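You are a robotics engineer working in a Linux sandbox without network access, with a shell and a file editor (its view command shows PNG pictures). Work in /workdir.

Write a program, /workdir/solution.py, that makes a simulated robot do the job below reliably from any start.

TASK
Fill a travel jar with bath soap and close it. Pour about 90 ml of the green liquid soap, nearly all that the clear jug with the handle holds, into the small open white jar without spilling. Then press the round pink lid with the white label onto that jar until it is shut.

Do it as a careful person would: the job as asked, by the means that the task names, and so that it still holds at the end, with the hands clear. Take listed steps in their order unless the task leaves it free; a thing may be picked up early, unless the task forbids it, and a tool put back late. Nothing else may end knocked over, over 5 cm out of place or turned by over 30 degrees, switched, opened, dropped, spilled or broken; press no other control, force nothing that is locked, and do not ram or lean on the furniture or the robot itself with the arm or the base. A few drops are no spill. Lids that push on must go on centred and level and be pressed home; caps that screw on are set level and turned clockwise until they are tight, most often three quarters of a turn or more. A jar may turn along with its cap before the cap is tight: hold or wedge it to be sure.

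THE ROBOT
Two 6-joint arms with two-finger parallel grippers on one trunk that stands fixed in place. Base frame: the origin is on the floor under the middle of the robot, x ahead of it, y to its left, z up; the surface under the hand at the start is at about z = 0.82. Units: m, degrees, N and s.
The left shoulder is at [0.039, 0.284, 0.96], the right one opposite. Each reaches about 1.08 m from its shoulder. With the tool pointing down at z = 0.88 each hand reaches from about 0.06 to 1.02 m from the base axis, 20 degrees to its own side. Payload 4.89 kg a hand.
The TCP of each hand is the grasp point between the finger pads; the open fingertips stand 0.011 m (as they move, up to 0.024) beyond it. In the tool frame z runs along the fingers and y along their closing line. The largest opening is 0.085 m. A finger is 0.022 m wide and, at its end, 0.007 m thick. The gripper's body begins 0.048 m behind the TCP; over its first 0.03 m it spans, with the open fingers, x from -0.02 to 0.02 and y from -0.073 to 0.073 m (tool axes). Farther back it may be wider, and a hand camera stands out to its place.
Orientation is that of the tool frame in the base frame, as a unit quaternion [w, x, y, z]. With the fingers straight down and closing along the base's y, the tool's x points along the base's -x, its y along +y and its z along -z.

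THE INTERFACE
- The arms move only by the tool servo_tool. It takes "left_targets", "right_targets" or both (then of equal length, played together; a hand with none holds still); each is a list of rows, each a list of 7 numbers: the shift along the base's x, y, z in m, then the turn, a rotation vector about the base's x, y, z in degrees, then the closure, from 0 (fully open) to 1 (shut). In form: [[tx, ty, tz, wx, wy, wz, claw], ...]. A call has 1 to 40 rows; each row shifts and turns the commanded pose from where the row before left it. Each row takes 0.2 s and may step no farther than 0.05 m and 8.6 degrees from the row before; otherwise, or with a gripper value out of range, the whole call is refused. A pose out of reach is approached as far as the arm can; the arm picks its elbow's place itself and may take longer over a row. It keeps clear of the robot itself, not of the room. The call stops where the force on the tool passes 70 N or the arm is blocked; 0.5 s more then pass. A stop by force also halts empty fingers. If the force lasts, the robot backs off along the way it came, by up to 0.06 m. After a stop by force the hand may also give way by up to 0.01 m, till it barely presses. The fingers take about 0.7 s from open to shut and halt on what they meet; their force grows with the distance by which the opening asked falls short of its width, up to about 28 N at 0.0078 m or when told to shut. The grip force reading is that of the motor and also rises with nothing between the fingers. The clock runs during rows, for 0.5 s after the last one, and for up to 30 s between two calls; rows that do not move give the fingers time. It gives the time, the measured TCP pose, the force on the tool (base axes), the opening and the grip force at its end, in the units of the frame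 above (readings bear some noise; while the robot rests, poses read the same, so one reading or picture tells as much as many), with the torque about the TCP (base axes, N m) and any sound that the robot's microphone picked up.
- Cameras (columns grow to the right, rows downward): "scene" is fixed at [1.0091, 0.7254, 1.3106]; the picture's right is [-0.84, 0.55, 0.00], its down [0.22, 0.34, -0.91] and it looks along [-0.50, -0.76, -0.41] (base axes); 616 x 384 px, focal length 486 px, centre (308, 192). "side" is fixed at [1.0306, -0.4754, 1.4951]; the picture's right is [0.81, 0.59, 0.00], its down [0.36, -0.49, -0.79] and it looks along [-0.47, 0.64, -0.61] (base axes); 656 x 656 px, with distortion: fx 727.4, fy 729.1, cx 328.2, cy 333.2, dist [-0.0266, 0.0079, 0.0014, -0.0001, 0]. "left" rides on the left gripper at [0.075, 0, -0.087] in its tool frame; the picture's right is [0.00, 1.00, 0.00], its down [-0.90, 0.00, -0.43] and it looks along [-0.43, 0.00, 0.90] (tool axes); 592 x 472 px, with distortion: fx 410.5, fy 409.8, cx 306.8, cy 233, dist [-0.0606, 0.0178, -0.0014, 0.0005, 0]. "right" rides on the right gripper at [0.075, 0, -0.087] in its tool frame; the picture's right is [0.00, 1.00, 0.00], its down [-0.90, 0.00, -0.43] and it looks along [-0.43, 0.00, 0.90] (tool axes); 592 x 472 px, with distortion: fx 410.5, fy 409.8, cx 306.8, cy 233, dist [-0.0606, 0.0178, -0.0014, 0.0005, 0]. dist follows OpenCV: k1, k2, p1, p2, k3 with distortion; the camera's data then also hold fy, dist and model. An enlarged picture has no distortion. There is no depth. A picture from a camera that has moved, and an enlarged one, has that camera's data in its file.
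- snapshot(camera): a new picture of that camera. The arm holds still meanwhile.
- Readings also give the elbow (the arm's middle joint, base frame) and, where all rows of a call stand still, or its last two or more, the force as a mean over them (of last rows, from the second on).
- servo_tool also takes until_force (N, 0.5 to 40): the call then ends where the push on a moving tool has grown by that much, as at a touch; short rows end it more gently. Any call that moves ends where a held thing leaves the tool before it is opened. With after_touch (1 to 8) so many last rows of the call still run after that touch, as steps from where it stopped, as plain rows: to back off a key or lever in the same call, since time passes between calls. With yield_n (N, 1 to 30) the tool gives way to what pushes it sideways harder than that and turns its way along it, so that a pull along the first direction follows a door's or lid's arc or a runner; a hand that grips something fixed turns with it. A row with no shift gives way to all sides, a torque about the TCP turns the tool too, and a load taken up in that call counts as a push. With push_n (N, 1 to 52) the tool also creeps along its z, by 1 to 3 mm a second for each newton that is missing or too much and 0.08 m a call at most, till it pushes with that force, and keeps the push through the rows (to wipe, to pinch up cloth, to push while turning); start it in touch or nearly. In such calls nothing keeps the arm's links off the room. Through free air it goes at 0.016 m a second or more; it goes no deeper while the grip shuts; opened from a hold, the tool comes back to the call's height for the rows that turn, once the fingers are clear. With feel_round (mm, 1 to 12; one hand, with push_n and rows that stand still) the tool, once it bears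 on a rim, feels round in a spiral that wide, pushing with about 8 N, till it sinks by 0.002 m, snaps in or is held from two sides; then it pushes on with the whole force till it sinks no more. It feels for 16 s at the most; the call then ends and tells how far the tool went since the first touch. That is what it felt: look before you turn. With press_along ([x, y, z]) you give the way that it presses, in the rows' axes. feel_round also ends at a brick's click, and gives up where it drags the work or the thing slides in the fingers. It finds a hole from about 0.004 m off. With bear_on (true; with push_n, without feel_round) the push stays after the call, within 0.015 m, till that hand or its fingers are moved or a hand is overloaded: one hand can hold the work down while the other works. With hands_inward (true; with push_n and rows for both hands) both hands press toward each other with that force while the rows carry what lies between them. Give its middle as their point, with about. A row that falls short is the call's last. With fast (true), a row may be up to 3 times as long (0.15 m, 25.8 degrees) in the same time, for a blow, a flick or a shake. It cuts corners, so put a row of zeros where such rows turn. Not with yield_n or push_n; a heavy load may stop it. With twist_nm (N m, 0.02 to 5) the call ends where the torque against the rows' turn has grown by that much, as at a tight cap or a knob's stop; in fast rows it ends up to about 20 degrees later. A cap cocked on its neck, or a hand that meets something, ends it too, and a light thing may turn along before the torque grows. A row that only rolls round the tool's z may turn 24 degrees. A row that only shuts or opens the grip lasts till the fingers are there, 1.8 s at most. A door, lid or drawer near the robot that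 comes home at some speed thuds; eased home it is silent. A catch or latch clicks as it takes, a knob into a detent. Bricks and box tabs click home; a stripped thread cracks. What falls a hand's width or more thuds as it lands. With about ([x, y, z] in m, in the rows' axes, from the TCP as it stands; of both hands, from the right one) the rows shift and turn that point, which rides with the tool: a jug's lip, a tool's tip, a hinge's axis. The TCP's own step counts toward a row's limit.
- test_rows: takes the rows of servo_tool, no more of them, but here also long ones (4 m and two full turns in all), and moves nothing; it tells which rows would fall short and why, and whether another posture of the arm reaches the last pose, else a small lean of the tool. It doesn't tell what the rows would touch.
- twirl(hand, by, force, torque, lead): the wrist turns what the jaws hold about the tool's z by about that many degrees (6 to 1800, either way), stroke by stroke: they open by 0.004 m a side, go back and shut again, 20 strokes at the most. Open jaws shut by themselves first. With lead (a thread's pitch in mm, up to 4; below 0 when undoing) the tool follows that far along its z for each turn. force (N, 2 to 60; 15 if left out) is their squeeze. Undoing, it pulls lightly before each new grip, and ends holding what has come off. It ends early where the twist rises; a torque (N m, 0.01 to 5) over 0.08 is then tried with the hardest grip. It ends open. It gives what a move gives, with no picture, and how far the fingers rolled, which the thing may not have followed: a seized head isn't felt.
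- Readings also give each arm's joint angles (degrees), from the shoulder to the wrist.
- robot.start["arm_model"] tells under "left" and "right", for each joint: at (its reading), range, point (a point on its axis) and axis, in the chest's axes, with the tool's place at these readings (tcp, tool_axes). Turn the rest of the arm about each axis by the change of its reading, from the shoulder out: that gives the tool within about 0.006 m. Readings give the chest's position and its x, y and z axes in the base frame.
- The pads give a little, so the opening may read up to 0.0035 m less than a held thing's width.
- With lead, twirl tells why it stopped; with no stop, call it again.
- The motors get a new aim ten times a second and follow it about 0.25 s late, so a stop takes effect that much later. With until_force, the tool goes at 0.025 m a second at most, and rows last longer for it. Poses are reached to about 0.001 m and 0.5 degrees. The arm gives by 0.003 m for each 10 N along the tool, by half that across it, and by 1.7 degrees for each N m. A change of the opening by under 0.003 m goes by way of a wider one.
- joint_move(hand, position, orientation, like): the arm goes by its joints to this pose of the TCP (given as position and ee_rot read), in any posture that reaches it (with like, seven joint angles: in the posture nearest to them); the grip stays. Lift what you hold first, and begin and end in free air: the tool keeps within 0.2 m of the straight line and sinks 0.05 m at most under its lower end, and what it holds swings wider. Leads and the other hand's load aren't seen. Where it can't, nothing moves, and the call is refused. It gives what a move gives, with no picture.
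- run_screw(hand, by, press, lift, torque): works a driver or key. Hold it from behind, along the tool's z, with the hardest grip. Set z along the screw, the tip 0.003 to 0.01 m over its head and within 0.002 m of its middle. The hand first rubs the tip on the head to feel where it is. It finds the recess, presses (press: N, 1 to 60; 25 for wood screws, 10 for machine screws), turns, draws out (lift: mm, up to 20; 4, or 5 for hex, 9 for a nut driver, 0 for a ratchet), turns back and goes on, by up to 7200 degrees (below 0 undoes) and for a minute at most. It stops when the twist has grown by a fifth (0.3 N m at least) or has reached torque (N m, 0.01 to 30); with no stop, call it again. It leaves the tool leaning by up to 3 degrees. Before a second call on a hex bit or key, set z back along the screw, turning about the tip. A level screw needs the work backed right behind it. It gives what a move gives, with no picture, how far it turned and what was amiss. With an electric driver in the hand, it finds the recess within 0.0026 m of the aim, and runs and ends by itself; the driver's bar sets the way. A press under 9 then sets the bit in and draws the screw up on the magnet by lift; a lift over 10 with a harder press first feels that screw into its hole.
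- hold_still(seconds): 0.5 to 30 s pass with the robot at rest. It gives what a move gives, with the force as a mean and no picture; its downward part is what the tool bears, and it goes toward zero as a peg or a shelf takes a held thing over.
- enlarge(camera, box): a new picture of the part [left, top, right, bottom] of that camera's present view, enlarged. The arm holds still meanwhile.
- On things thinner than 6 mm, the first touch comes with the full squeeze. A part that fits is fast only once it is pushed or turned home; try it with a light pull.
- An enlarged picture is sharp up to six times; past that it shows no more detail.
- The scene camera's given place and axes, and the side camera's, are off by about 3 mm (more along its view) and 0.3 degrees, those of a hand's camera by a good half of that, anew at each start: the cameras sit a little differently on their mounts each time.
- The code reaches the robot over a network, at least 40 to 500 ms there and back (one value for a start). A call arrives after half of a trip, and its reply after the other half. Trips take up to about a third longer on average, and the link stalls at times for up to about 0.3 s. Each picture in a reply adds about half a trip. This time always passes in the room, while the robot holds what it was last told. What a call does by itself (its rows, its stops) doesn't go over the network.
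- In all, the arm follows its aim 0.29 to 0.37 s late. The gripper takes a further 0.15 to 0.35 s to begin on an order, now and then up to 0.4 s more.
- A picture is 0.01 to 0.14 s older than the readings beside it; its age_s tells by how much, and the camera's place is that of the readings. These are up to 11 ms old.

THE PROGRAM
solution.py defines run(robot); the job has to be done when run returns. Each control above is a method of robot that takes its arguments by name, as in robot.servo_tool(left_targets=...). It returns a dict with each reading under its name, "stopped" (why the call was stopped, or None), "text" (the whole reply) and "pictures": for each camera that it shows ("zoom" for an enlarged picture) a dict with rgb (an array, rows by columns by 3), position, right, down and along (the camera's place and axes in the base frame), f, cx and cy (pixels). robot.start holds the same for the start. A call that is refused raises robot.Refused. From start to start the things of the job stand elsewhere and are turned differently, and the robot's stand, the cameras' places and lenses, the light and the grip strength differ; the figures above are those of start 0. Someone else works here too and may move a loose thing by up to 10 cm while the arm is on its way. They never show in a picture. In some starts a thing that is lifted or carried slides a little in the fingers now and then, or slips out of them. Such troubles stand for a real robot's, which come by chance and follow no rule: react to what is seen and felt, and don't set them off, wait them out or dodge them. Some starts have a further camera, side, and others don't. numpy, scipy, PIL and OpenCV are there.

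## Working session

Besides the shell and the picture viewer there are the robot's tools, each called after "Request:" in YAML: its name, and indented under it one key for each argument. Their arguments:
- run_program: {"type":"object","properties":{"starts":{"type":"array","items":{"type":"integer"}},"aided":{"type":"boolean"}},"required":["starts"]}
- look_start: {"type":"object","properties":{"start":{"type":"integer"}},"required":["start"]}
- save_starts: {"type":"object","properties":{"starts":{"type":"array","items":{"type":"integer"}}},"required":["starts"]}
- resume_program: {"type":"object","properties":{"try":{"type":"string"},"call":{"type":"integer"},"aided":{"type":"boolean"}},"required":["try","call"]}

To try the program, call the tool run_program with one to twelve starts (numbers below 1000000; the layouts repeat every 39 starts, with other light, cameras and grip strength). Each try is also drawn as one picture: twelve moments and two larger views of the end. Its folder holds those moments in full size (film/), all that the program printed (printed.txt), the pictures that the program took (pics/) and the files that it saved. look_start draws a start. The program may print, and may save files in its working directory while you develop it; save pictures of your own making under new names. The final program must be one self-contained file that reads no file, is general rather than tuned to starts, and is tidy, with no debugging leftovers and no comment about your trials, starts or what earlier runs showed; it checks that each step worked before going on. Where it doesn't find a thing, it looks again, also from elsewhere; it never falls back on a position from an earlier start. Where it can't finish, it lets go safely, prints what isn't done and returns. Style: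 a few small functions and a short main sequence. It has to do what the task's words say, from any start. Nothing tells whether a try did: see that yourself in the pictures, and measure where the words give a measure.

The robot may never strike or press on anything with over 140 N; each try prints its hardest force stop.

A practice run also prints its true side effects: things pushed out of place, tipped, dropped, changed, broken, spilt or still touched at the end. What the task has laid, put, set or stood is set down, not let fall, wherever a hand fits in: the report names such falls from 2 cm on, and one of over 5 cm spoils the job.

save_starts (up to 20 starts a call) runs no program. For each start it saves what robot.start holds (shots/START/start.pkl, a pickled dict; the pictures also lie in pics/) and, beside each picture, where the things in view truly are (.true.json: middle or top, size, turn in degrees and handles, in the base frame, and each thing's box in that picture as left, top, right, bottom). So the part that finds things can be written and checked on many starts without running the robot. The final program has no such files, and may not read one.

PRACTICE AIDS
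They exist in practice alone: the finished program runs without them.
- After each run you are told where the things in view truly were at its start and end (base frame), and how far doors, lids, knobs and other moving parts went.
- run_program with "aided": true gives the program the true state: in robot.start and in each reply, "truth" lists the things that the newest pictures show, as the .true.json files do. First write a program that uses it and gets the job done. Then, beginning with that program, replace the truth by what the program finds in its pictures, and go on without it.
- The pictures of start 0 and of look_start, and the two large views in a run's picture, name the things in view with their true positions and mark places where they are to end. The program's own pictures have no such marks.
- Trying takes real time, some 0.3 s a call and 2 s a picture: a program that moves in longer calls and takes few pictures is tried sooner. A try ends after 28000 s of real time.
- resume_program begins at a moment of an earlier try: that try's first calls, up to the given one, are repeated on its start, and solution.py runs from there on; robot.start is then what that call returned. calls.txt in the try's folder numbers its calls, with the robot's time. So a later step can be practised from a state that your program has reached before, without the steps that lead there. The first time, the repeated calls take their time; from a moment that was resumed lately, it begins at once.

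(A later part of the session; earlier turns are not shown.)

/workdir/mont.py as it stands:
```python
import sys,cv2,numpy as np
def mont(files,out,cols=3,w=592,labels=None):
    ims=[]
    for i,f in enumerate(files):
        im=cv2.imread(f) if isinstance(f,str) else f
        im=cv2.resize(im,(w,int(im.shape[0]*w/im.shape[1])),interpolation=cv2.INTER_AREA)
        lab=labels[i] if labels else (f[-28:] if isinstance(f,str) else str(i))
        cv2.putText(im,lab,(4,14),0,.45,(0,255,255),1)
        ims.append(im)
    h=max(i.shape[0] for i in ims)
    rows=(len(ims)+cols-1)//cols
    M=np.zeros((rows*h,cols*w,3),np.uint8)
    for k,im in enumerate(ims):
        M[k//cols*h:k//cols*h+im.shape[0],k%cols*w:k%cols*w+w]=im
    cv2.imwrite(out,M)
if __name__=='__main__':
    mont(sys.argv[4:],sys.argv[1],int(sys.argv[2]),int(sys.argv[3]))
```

View /workdir/pics/m1.png

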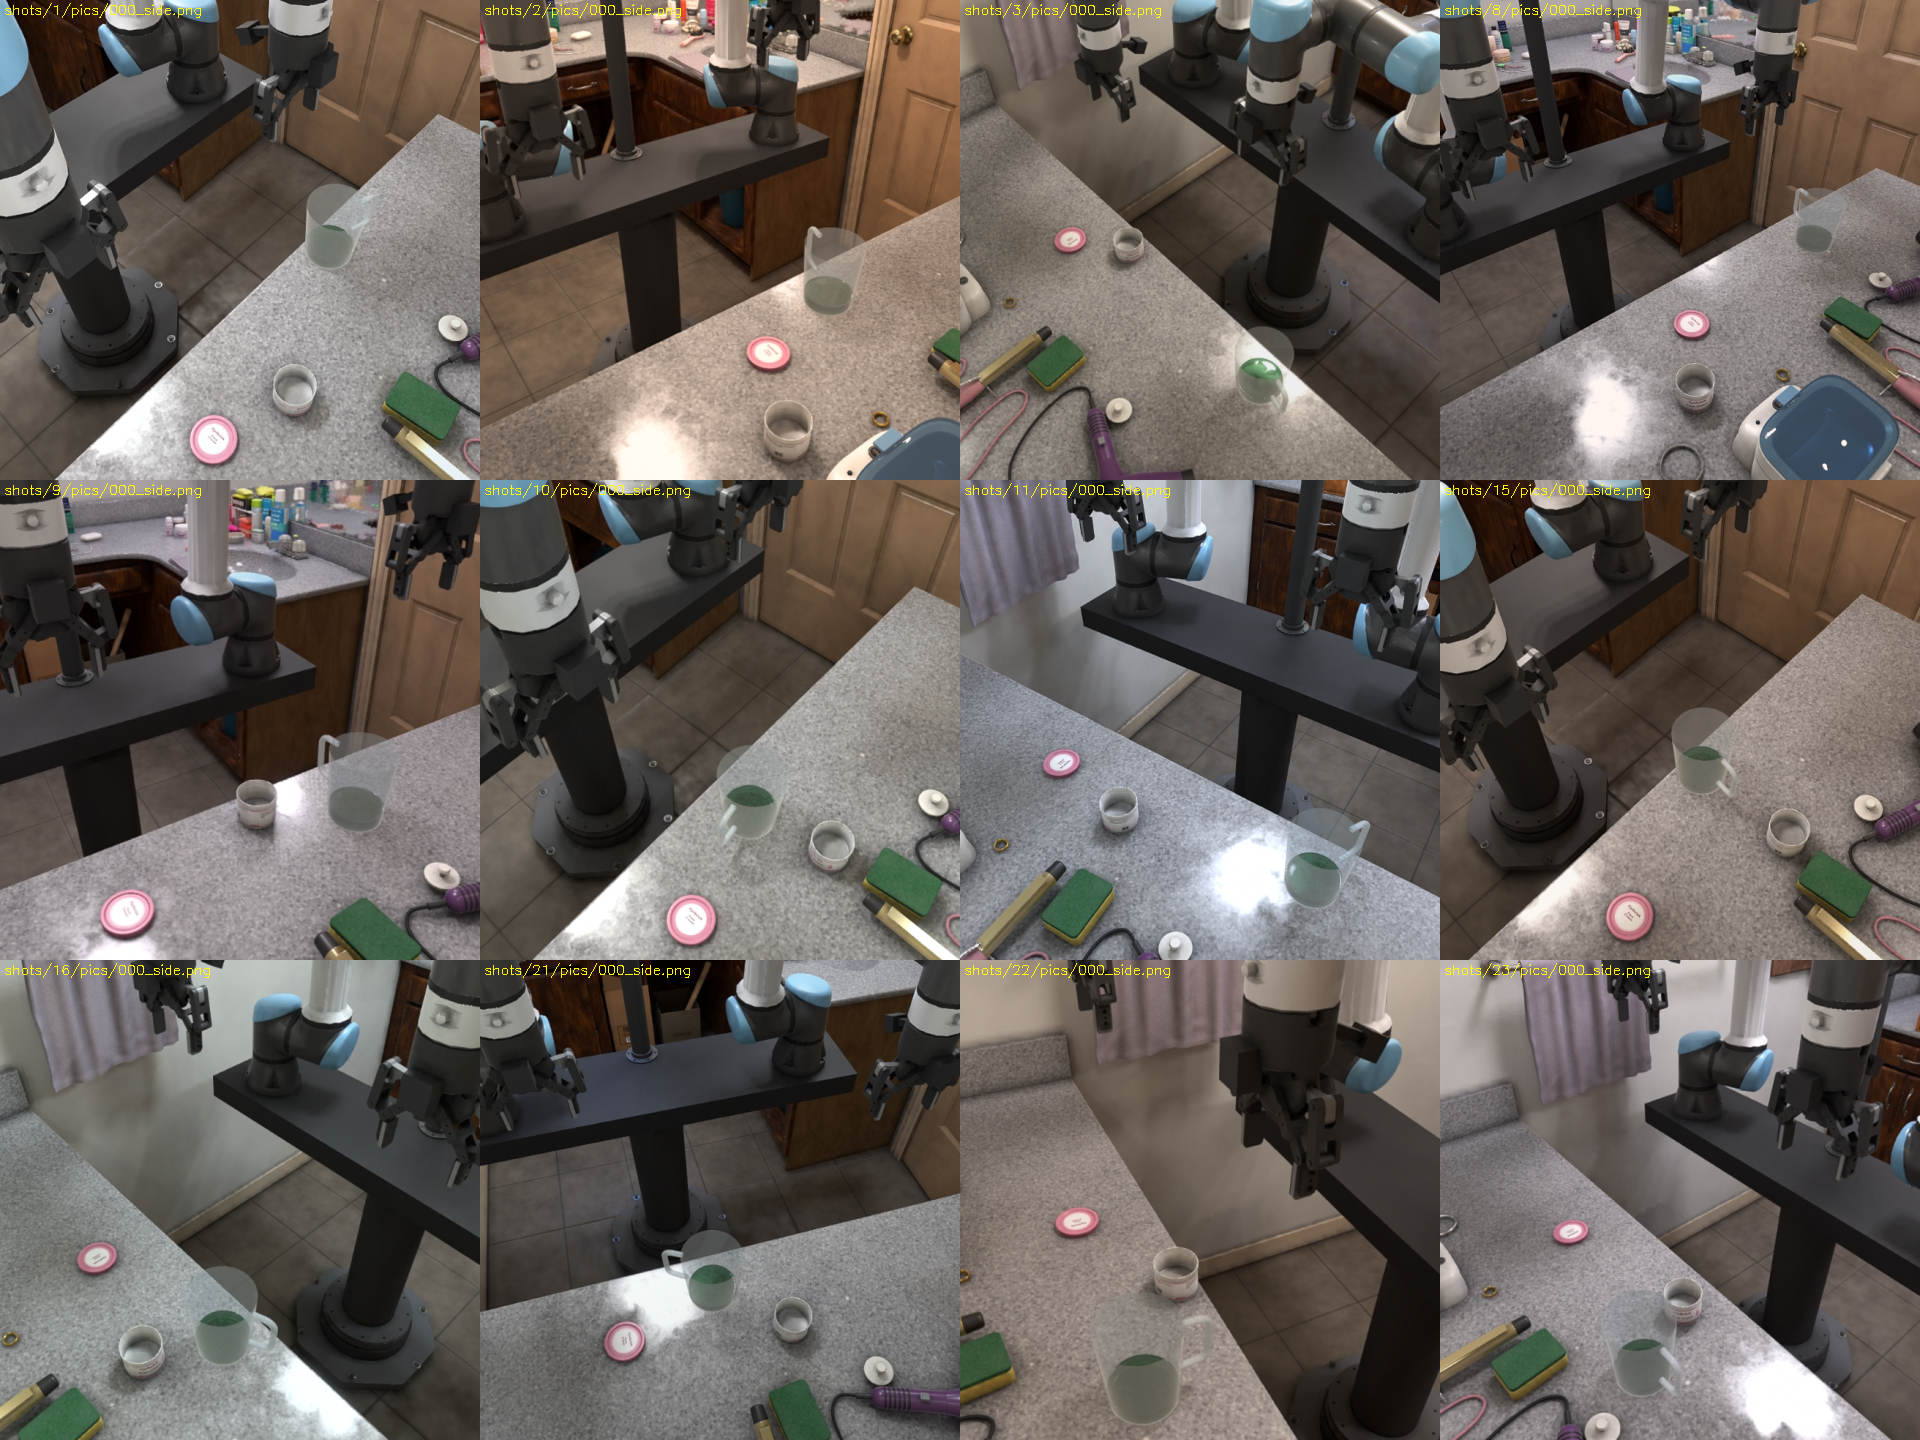

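View /workdir/pics/m2.png

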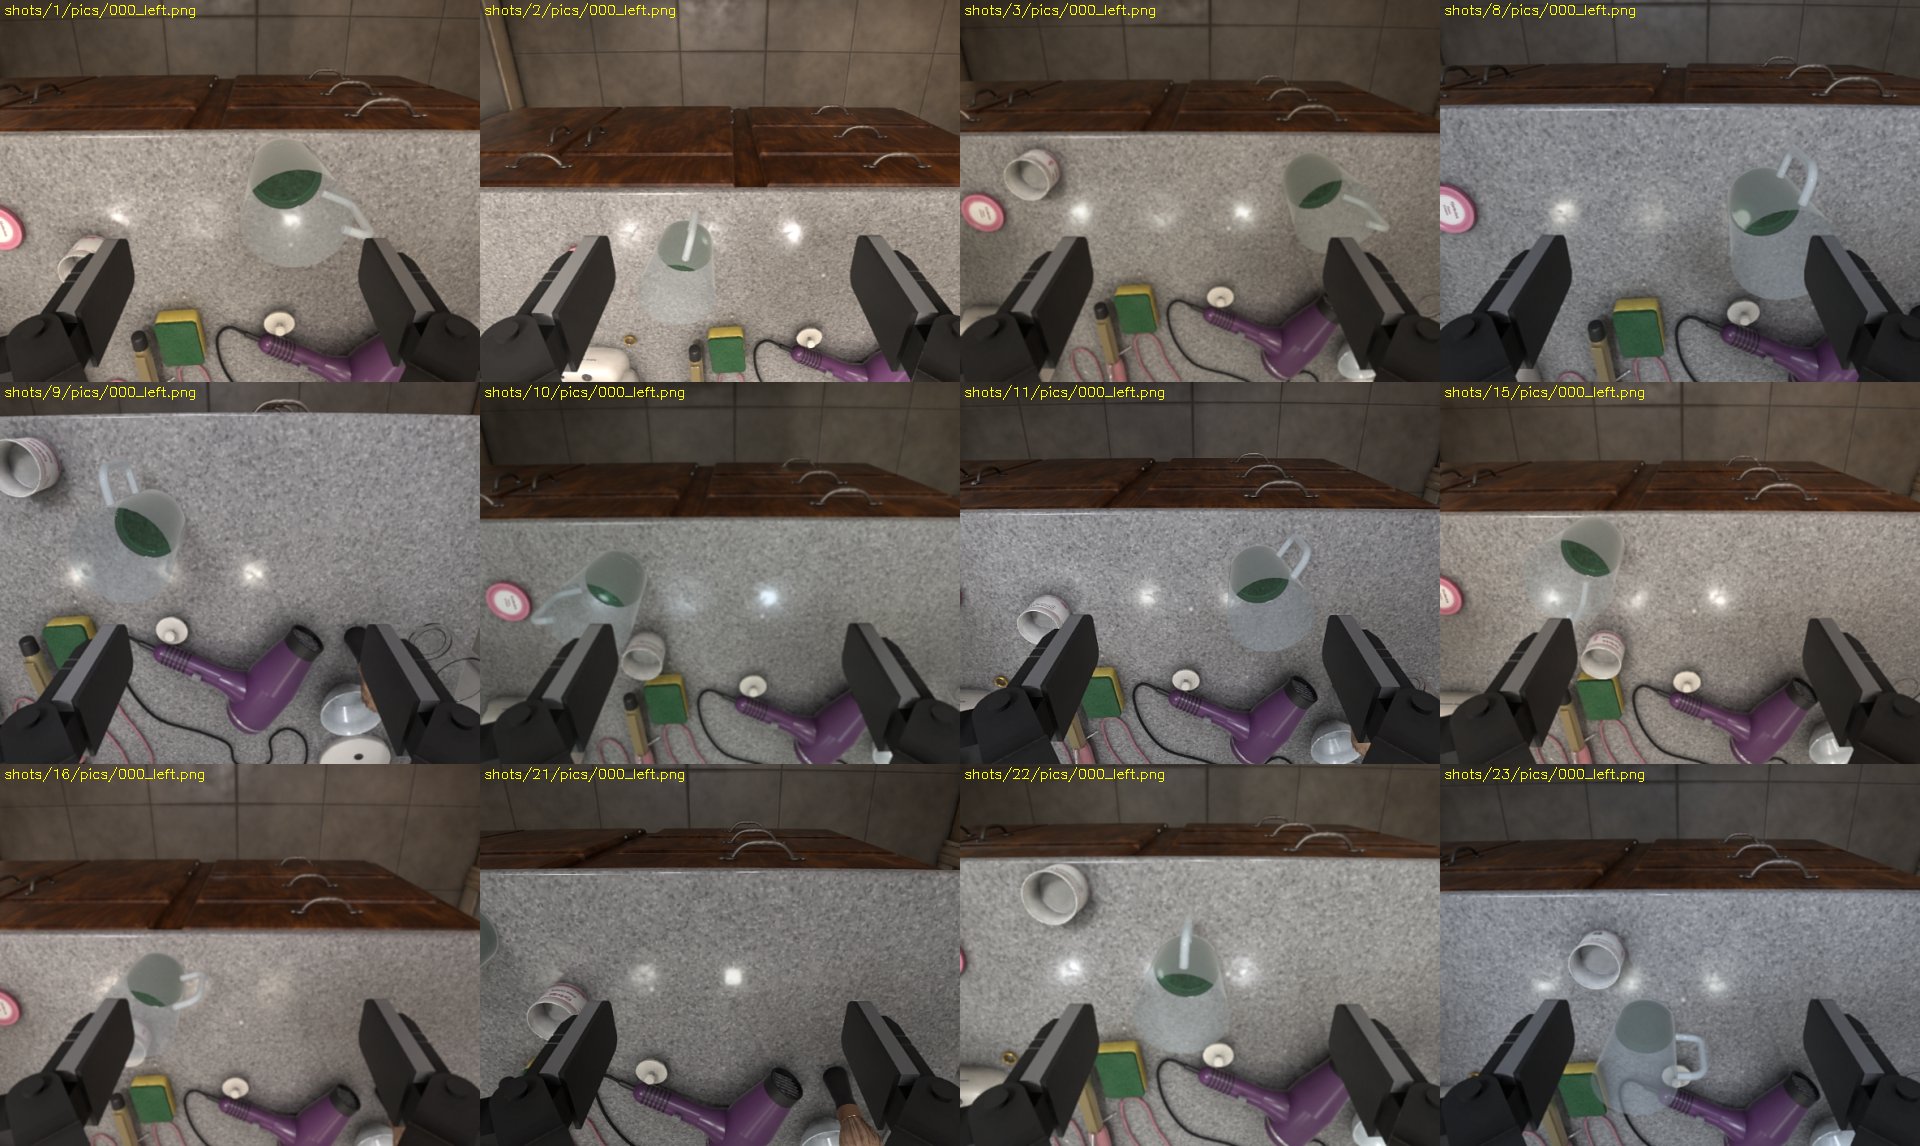

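View /workdir/pics/m3.png

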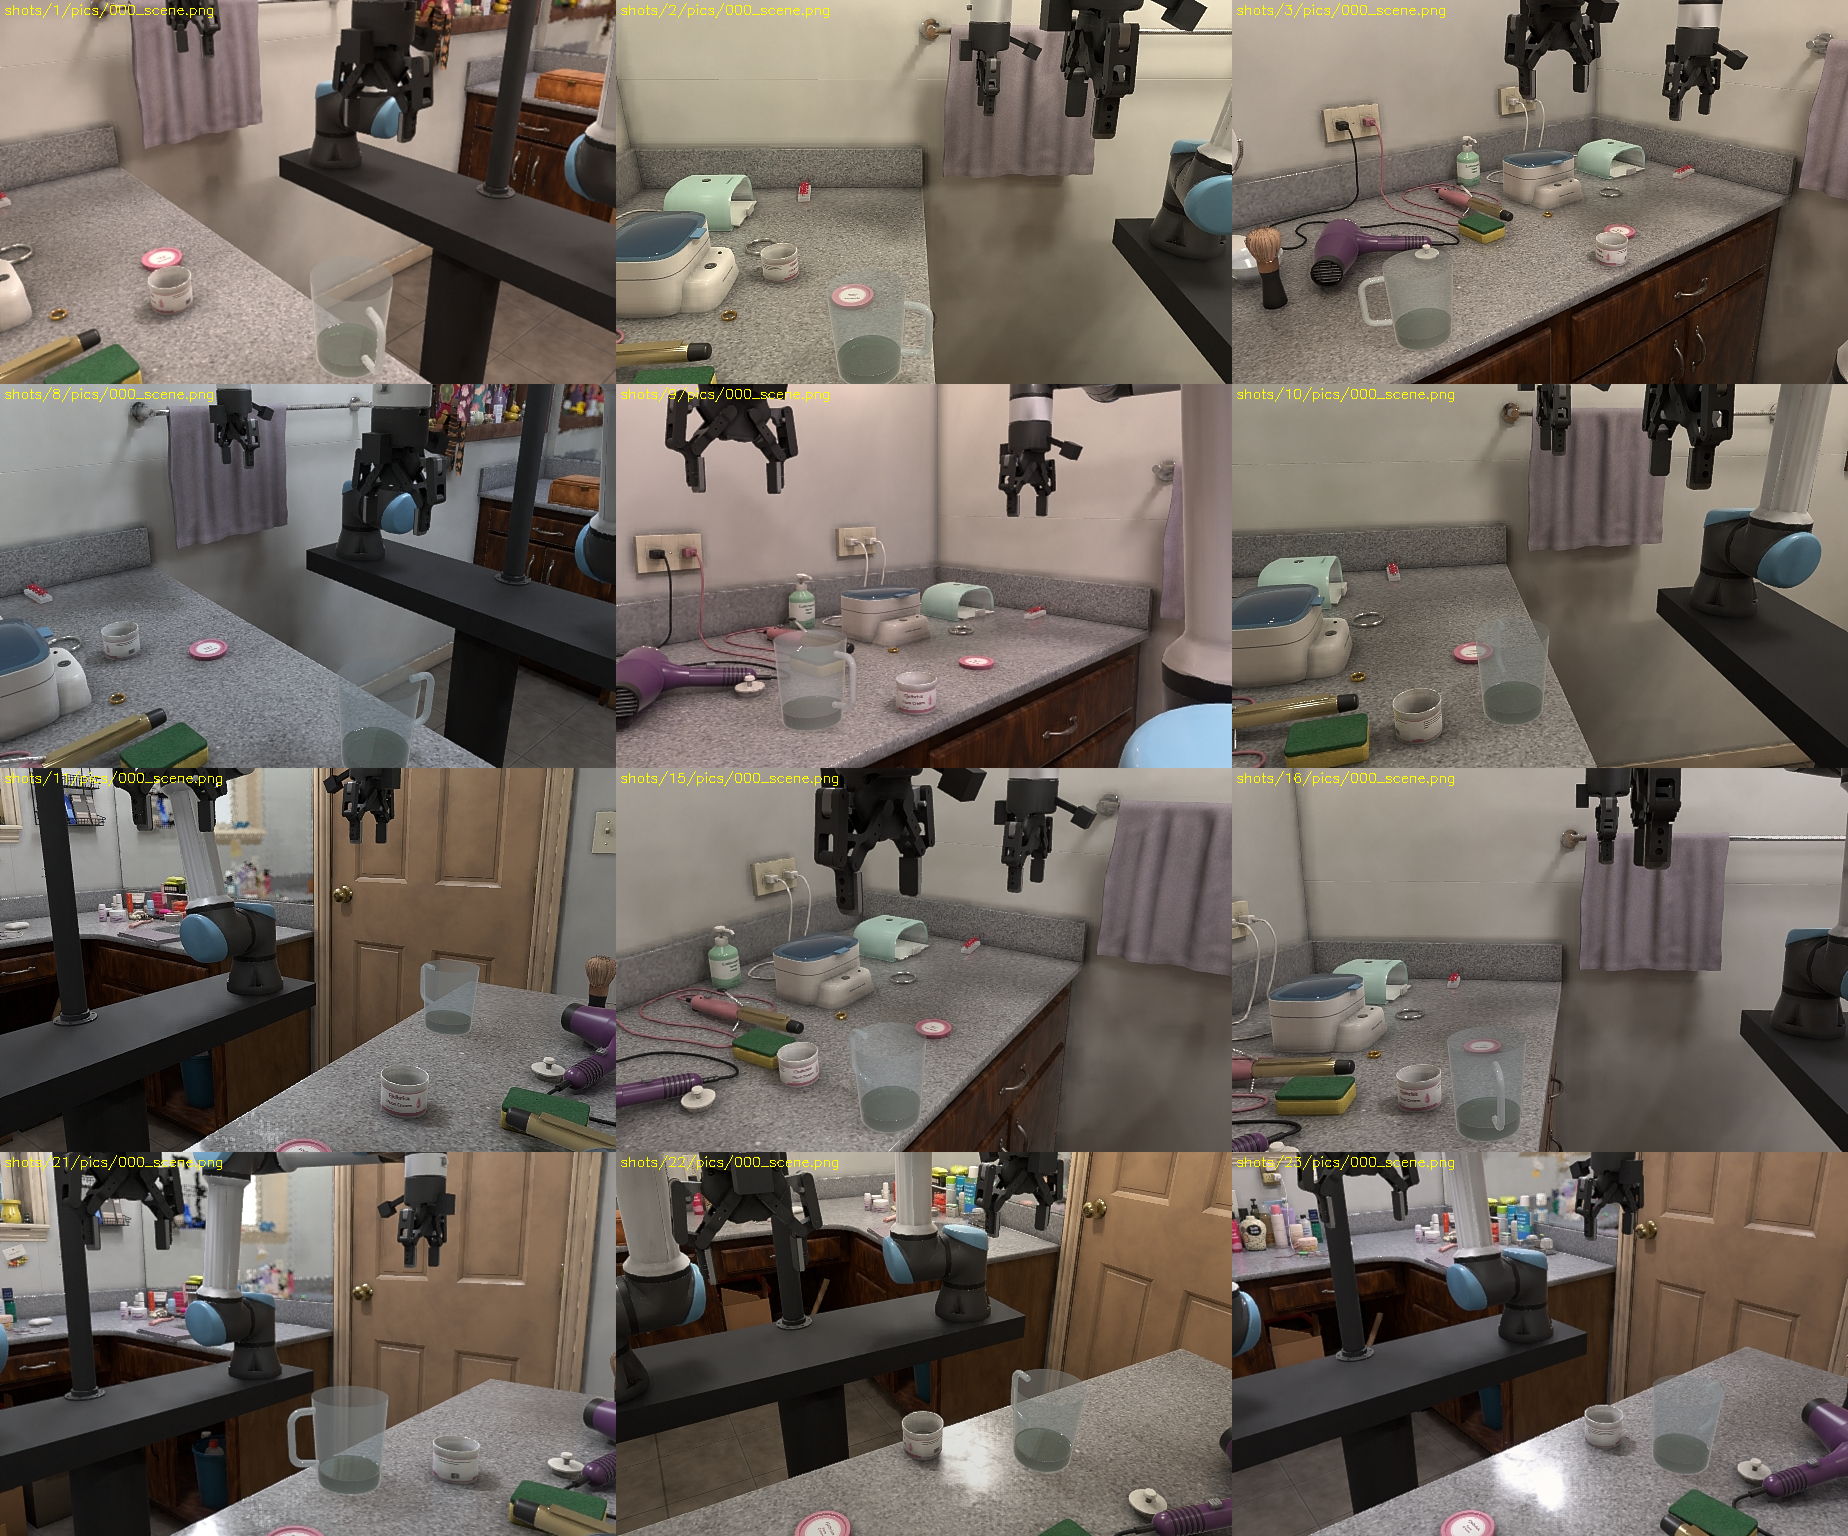

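View /workdir/pics/m4.png

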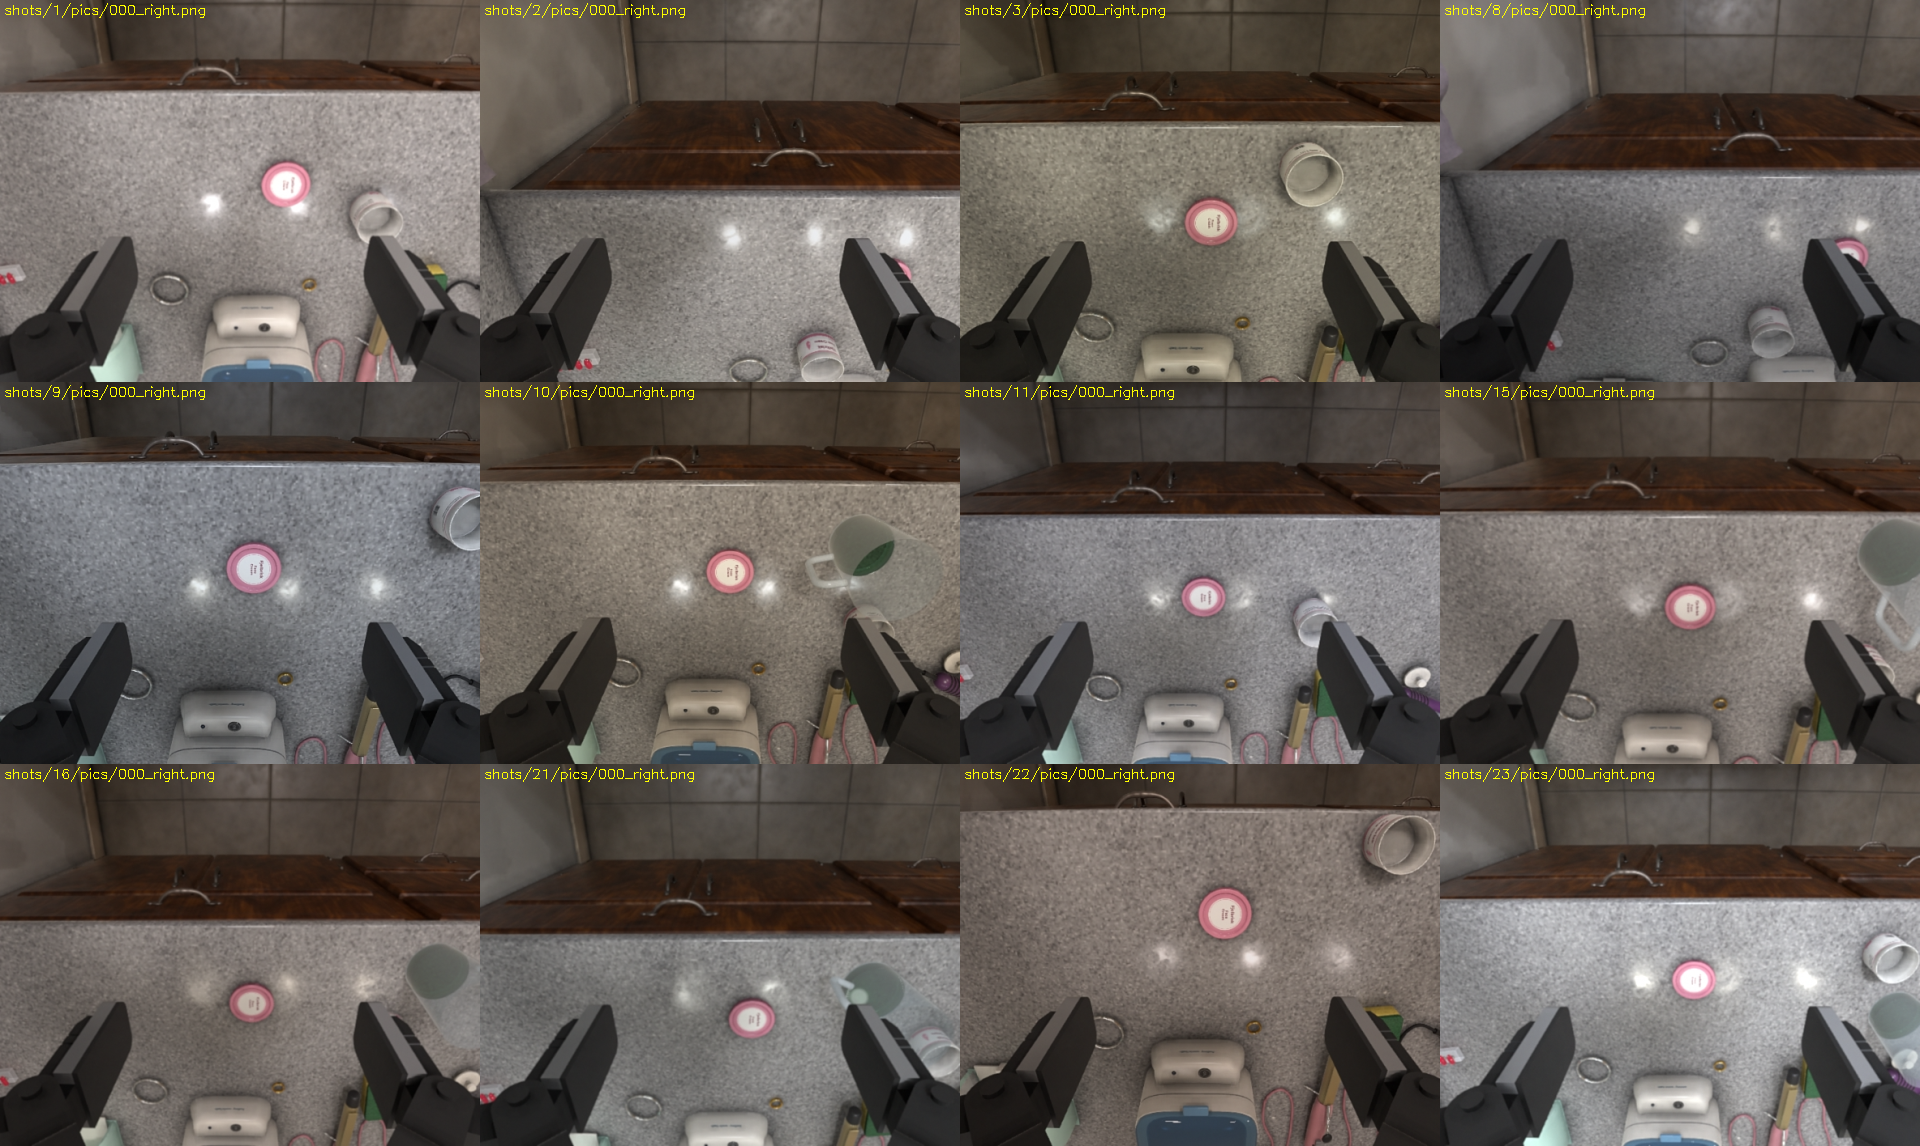

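```bash
cd /workdir; cat > solution.py <<'E'
import numpy as np, json
def run(robot):
    s=robot.start
    print(json.dumps(s.get('truth'),default=str))
    T=s['truth']
    T=T['things'] if isinstance(T,dict) and 'things' in T else T
    def proj(c,p):
        d=np.array(p)-c['position']; z=d@c['along']
        return c['cx']+c['f']*(d@c['right'])/z, c['cy']+c['f']*(d@c['down'])/z, c['f']/z
    for name,r in (('water jug',.09),('face cream jar',.05),('lid',.05)):
        t=[t for t in T if t['name']==name][0]
        for cam in ('scene','side'):
            u,v,k=proj(s['pictures'][cam],t['centre'])
            try:
                o=robot.enlarge(camera=cam,box=[int(u-r*k),int(v-r*k),int(u+r*k),int(v+r*k)])
                print(o['text'][:300], {a:(b if a!='rgb' else b.shape) for a,b in o['pictures']['zoom'].items()})
            except robot.Refused as e: print('ref',e)
    o=robot.servo_tool(left_targets=[[0,0,0.01,0,0,0,0]]*3)
    print(o['text'], list(o), list(o['pictures']))
    o=robot.test_rows(left_targets=[[0,0,0.0,0,-90,0,0],[0.5,0,0,0,0,0,0]])
    print(o['text'], list(o))
    o=robot.hold_still(seconds=1)
    print(o['text'], list(o))
    o=robot.snapshot(camera='left')
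    print(o['text'], list(o))
E
```

```text
(no output)
```

Request:
run_program:
  starts: [21,9]
  aided: true

```text
start 21: the program ran to its end; ended at 4 s after 10 calls; force stops 0; side effects: none; picture: runs/003_start21/film.png
truly, at the start (base frame, m): water jug middle [0.687, -0.026, 0.883], turned 151.0 degrees; face cream jar middle [0.801, 0.106, 0.845], turned -92.0 degrees; lid middle [0.75, -0.18, 0.825], turned 0.0 degrees; powder brush middle [0.94, 0.5, 0.89], turned 0.0 degrees; sink stopper middle [0.92, 0.215, 0.835], turned 0.0 degrees
truly, at the end (base frame, m): water jug middle [0.687, -0.026, 0.883], turned 151.0 degrees; face cream jar middle [0.801, 0.106, 0.845], turned -92.0 degrees; lid middle [0.75, -0.18, 0.825], turned 0.0 degrees; powder brush middle [0.94, 0.5, 0.89], turned 0.0 degrees
1476]
left_ee_rot: [0.0, 0.0, 1.0, 0.0]
left_wrist_force: [-0.1, -0.4, -0.2]
left_torque: [0.0, -0.01, 0.02]
left_gripper_width: 0.0851
left_finger_force: 0.0
left_joint angles: [-4.8, 7.5, 0.0, 81.4, 88.9, 90.0, -4.8]
left_elbow: [0.1165, 0.4178, 1.3795]
right_position: [0.5177, -0.2152, 1.1509]
right_ee_rot: [0.0, 0.0, 1.0, 0.0]
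right_wrist_force: [-0.8, -0.8, -0.4]
right_torque: [-0.01, 0.02, 0.03]
right_gripper_width: 0.0851
right_finger_force: 0.0
right_joint angles: [8.6, -1.2, 0.0, 90.0, 88.8, 90.0, 8.6]
right_elbow: [0.0525, -0.4169, 1.3831]
left joints allow a turn about the tool's z of: [170.0, -180.0]
chest position: [0.0001, 0.0001, 0.9601]
chest axes: [[1.0, 0.0, 0.0], [0.0, 1.0, 0.0], [0.0, 0.0, 1.0]] ['stopped', 'text', 'time_s', 'left_position', 'left_ee_rot', 'left_wrist_force', 'left_torque', 'left_gripper_width', 'left_finger_force', 'left_joint angles', 'left_elbow', 'right_position', 'right_ee_rot', 'right_wrist_force', 'right_torque', 'right_gripper_width', 'right_finger_force', 'right_joint angles', 'right_elbow', "left joints allow a turn about the tool's z of", 'chest position', 'chest axes', 'truth', 'pictures'] []
every row is in reach ['stopped', 'text', 'every row is in reach', 'truth', 'pictures']
time_s: 3.7
left_position: [0.6165, 0.332, 1.1476]
left_ee_rot: [0.0, 0.0, 1.0, 0.0]
left_wrist_force: [-0.4, 0.4, 0.3]
left_mean force: [0.16, 0.17, -0.03]
left_torque: [0.03, -0.04, -0.02]
left_gripper_width: 0.0851
left_finger_force: 0.0
left_joint angles: [-4.8, 7.5, 0.0, 81.3, 88.8, 90.0, -4.8]
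left_elbow: [0.1165, 0.4178, 1.3795]
right_position: [0.5177, -0.2152, 1.151]
right_ee_rot: [0.0, 0.0, 1.0, 0.0]
right_wrist_force: [0.2, 0.6, 0.4]
right_mean force: [0.11, -0.03, 0.18]
right_torque: [0.01, -0.01, 0.01]
right_gripper_width: 0.0851
right_finger_force: 0.1
right_joint angles: [8.6, -1.2, 0.0, 90.0, 88.8, 90.0, 8.6]
right_elbow: [0.0525, -0.4169, 1.3831]
chest position: [0.0001, 0.0001, 0.9601]
chest axes: [[1.0, 0.0, 0.0], [0.0, 1.0, 0.0], [0.0, 0.0, 1.0]] ['stopped', 'text', 'time_s', 'left_position', 'left_ee_rot', 'left_wrist_force', 'left_mean force', 'left_torque', 'left_gripper_width', 'left_finger_force', 'left_joint angles', 'left_elbow', 'right_position', 'right_ee_rot', 'right_wrist_force', 'right_mean force', 'right_torque', 'right_gripper_width', 'right_finger_force', 'right_joint angles', 'right_elbow', 'chest position', 'chest axes', 'truth', 'pictures']
taken ['stopped', 'text', 'taken', 'truth', 'pictures']

start 9: the program ran to its end; ended at 6 s after 10 calls; force stops 0; side effects: none; picture: runs/003_start9/film.png
truly, at the start (base frame, m): water jug middle [0.632, 0.251, 0.883], turned 98.0 degrees; face cream jar middle [0.575, 0.115, 0.845], turned -127.0 degrees; lid middle [0.65, -0.13, 0.825], turned 0.0 degrees; powder brush middle [0.84, 0.55, 0.89], turned 0.0 degrees; sink stopper middle [0.82, 0.265, 0.835], turned 0.0 degrees; hair dryer switch middle [0.883, 0.302, 0.865], slid to -0.0 (shut 0.0, open 0.012); hair dryer middle [0.863, 0.362, 0.859], turned 150.0 degrees; gold ring middle [0.84, -0.08, 0.823], turned 0.0 degrees; jewelry cleaner start key middle [0.89, -0.158, 0.87], slid to -0.0 (shut 0.0, open 0.002)
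truly, at the end (base frame, m): water jug middle [0.632, 0.251, 0.883], turned 98.0 degrees; face cream jar middle [0.575, 0.115, 0.845], turned -127.0 degrees; lid middle [0.65, -0.13, 0.825], turned 0.0 degrees; powder brush middle [0.84, 0.55, 0.89], turned 0.0 degrees; gold ring middle [0.84, -0.08, 0.823], turned 0.0 degrees; jewelry cleaner start key middle [0.89, -0.158, 0.87], slid to -0.0 (shut 0.0, open 0.002); sink stopper middle [0.82, 0.265, 0.835], turned 0.0 degrees; hair dryer switch middle [0.883, 0.302, 0.865], slid to -0.0 (shut 0.0, open 0.012); hair dryer middle [0.863, 0.362, 0.859], turned 150.0 degrees
truly, parts that move: hair dryer switch slides from 0 (shut) to 12 (open) mm: -0 at the start, -0 to -0 on the way, -0 at the end; jewelry cleaner start key slides from 0 (shut) to 2 (open) mm: -0 at the start, -0 to -0 on the way, -0 at the end
 1.19]
left_ee_rot: [0.0, 0.0, 1.0, 0.0]
left_wrist_force: [0.0, 0.1, 0.5]
left_torque: [0.01, 0.0, 0.0]
left_gripper_width: 0.085
left_finger_force: 0.0
left_joint angles: [-10.2, 4.6, 0.0, 78.3, 82.9, 90.0, -10.2]
left_elbow: [0.0965, 0.4186, 1.3861]
right_position: [0.5432, -0.1378, 1.1263]
right_ee_rot: [0.0, 0.0, 1.0, 0.0]
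right_wrist_force: [0.2, -0.1, -0.5]
right_torque: [-0.02, 0.0, -0.01]
right_gripper_width: 0.0849
right_finger_force: 0.0
right_joint angles: [16.4, 7.0, 0.0, 85.0, 92.0, 90.0, 16.4]
right_elbow: [0.1085, -0.3991, 1.3818]
left joints allow a turn about the tool's z of: [160.0, -180.0]
chest position: [-0.0001, 0.0002, 0.9601]
chest axes: [[1.0, 0.0, 0.0], [0.0, 1.0, 0.0], [0.0, 0.0, 1.0]] ['stopped', 'text', 'time_s', 'left_position', 'left_ee_rot', 'left_wrist_force', 'left_torque', 'left_gripper_width', 'left_finger_force', 'left_joint angles', 'left_elbow', 'right_position', 'right_ee_rot', 'right_wrist_force', 'right_torque', 'right_gripper_width', 'right_finger_force', 'right_joint angles', 'right_elbow', "left joints allow a turn about the tool's z of", 'chest position', 'chest axes', 'truth', 'pictures'] []
every row is in reach ['stopped', 'text', 'every row is in reach', 'truth', 'pictures']
time_s: 5.9
left_position: [0.5986, 0.3804, 1.19]
left_ee_rot: [0.0, 0.0, 1.0, 0.0]
left_wrist_force: [-0.3, -0.9, -0.1]
left_mean force: [-0.14, 0.29, 0.23]
left_torque: [-0.01, 0.04, -0.01]
left_gripper_width: 0.085
left_finger_force: 0.0
left_joint angles: [-10.2, 4.6, 0.0, 78.3, 82.9, 90.0, -10.2]
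left_elbow: [0.0965, 0.4186, 1.3861]
right_position: [0.5432, -0.1378, 1.1263]
right_ee_rot: [0.0, 0.0, 1.0, 0.0]
right_wrist_force: [0.6, 0.5, 0.0]
right_mean force: [-0.05, 0.1, 0.03]
right_torque: [0.0, -0.01, 0.0]
right_gripper_width: 0.0849
right_finger_force: 0.0
right_joint angles: [16.4, 7.0, 0.0, 85.0, 92.0, 90.0, 16.4]
right_elbow: [0.1085, -0.3991, 1.3818]
chest position: [-0.0001, 0.0002, 0.9601]
chest axes: [[1.0, 0.0, 0.0], [0.0, 1.0, 0.0], [0.0, 0.0, 1.0]] ['stopped', 'text', 'time_s', 'left_position', 'left_ee_rot', 'left_wrist_force', 'left_mean force', 'left_torque', 'left_gripper_width', 'left_finger_force', 'left_joint angles', 'left_elbow', 'right_position', 'right_ee_rot', 'right_wrist_force', 'right_mean force', 'right_torque', 'right_gripper_width', 'right_finger_force', 'right_joint angles', 'right_elbow', 'chest position', 'chest axes', 'truth', 'pictures']
taken ['stopped', 'text', 'taken', 'truth', 'pictures']
```

```bash
cd /workdir; ls -R runs/003_start21; head -c 3000 runs/003_start21/printed.txt; cat runs/003_start21/calls.txt; python mont.py pics/m1.png 3 640 runs/003_start21/pics/*zoom*.png;python mont.py pics/m2.png 3 640 runs/003_start9/pics/*zoom*.png
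```

```text
runs/003_start21:
calls.txt
film
film.png
pics
printed.txt
solution.py

runs/003_start21/film:
00_0s.png
01_0s.png
02_0s.png
03_0s.png
04_0s.png
05_0s.png
06_4s.png
07_4s.png
08_4s.png
09_4s.png
10_4s.png
11_4s.png

runs/003_start21/pics:
000_left.json
000_left.png
000_right.json
000_right.png
000_scene.json
000_scene.png
000_side.json
000_side.png
001_zoom.json
001_zoom.png
002_zoom.json
002_zoom.png
003_zoom.json
003_zoom.png
004_zoom.json
004_zoom.png
005_zoom.json
005_zoom.png
009_left.json
009_left.png
[{"name": "water jug", "centre": [0.687, -0.026, 0.883], "size": [0.104, 0.142, 0.125], "yaw": 151.0, "tilt": 0, "foot_top_z": [0.82, 0.945]}, {"name": "face cream jar", "centre": [0.801, 0.106, 0.845], "size": [0.064, 0.064, 0.049], "yaw": -92.0, "tilt": 0, "foot_top_z": [0.82, 0.869]}, {"name": "lid", "centre": [0.75, -0.18, 0.825], "size": [0.072, 0.072, 0.01], "yaw": 0.0, "tilt": 0, "foot_top_z": [0.82, 0.829]}, {"name": "powder brush", "centre": [0.94, 0.5, 0.89], "size": [0.054, 0.054, 0.14], "yaw": 0.0, "tilt": 0, "foot_top_z": [0.82, 0.96]}, {"name": "sink stopper", "centre": [0.92, 0.215, 0.835], "size": [0.048, 0.048, 0.031], "yaw": 0.0, "tilt": 0, "foot_top_z": [0.82, 0.851]}]
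2.91 times; it has an f, cx and cy of its own {'position': array([ 1.0946, -0.5549,  1.1422]), 'right': array([0.7584, 0.6518, 0.    ]), 'down': array([ 0.1152, -0.1341, -0.9843]), 'along': array([-0.6415,  0.7465, -0.1768]), 'f': 1499.8, 'cx': 232.4, 'cy': -98.9, 'age_s': 0.035, 'rgb': (384, 616, 3)}
4.69 times; it has an f, cx and cy of its own {'position': array([ 1.0971, -0.1091,  1.6305]), 'right': array([0.277 , 0.9609, 0.    ]), 'down': array([ 0.7657, -0.2207, -0.6042]), 'along': array([-0.5805,  0.1674, -0.7969]), 'f': 3080.5, 'cx': 453.4, 'cy': -102.0, 'age_s': 0.024, 'rgb': (656, 656, 3)}
5.49 times; it has an f, cx and cy of its own {'position': array([ 1.0946, -0.5549,  1.1422]), 'right': array([0.7584, 0.6518, 0.    ]), 'down': array([ 0.1152, -0.1341, -0.9843]), 'along': array([-0.6415,  0.7465, -0.1768]), 'f': 2828.1, 'cx': -492.9, 'cy': -460.8, 'age_s': 0.041, 'rgb': (384, 616, 3)}
8.28 times; it has an f, cx and cy of its own {'position': array([ 1.0971, -0.1091,  1.6305]), 'right': array([0.277 , 0.9609, 0.    ]), 'down': array([ 0.7657, -0.2207, -0.6042]), 'along': array([-0.5805,  0.1674, -0.7969]), 'f': 5438.4, 'cx': -483.3, 'cy': -973.5, 'age_s': 0.043, 'rgb': (656, 656, 3)}
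ref 443 is not a number from 0 to 384
8.25 times; it has an f, cx and cy of its own {'position': array([ 1.0971, -0.1091,  1.6305]), 'right': array([0.277 , 0.9609, 0.    ]), 'down': array([ 0.7657, -0.2207, -0.6042]), 'along': array([-0.5805,  0.1674, -0.7969]), 'f': 5421.4, 'cx': 1409.8, 'cy': -1209.4, 'age_s': 0.033, 'rgb': (656, 656, 3)}
time_s: 2.0
left_position: [0.6165, 0.332, 1.1476]
left_ee_rot: [0.0, 0.0, 1.0, 0.0]
left_wrist_force: [-0.1, -0.4, -0.2]
left_torque: [0.0, -0.01, 0.02]
left_gripper_width: 0.0851
left_finger_force: 0.0
left_joint angles: [-4.8, 7.5, 0.0, 81.4, 88.9, 90.0, -4.8]
left_elbow: [0.1165, 0.4178, 1.3795]
right_position: [0.5177, -0.2152, 1.1509]
right_ee_rot: [0.0, 0.0, 1.0, 0.0]
right_wrist_force: [-0.8, -0.8, -0.4]
right_torque: [-0.01, 0.02, 0.03]
right_gripper_width: 0.0851
right_finger_force: 0.0
right_joint angles: [8.6, -1.2, 0.0, 90.0, 88.8, 90.0, 8.6]
right_elbow: [0.0525, -0.4169, 1.3831]
left joints allow a turn about the tool's z of: [170.0, -180.0]
chest position: [0.0001, 0.0001, 0.9601]
chest axes: [[1.0, 0.0, 0.0], [0.0, 1 0.1 s enlarge
2 0.2 s enlarge
3 0.3 s enlarge
4 0.4 s enlarge
5 0.6 s enlarge
6 2.0 s servo_tool
7 2.1 s test_rows
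8 3.7 s hold_still
9 3.7 s snapshot
```

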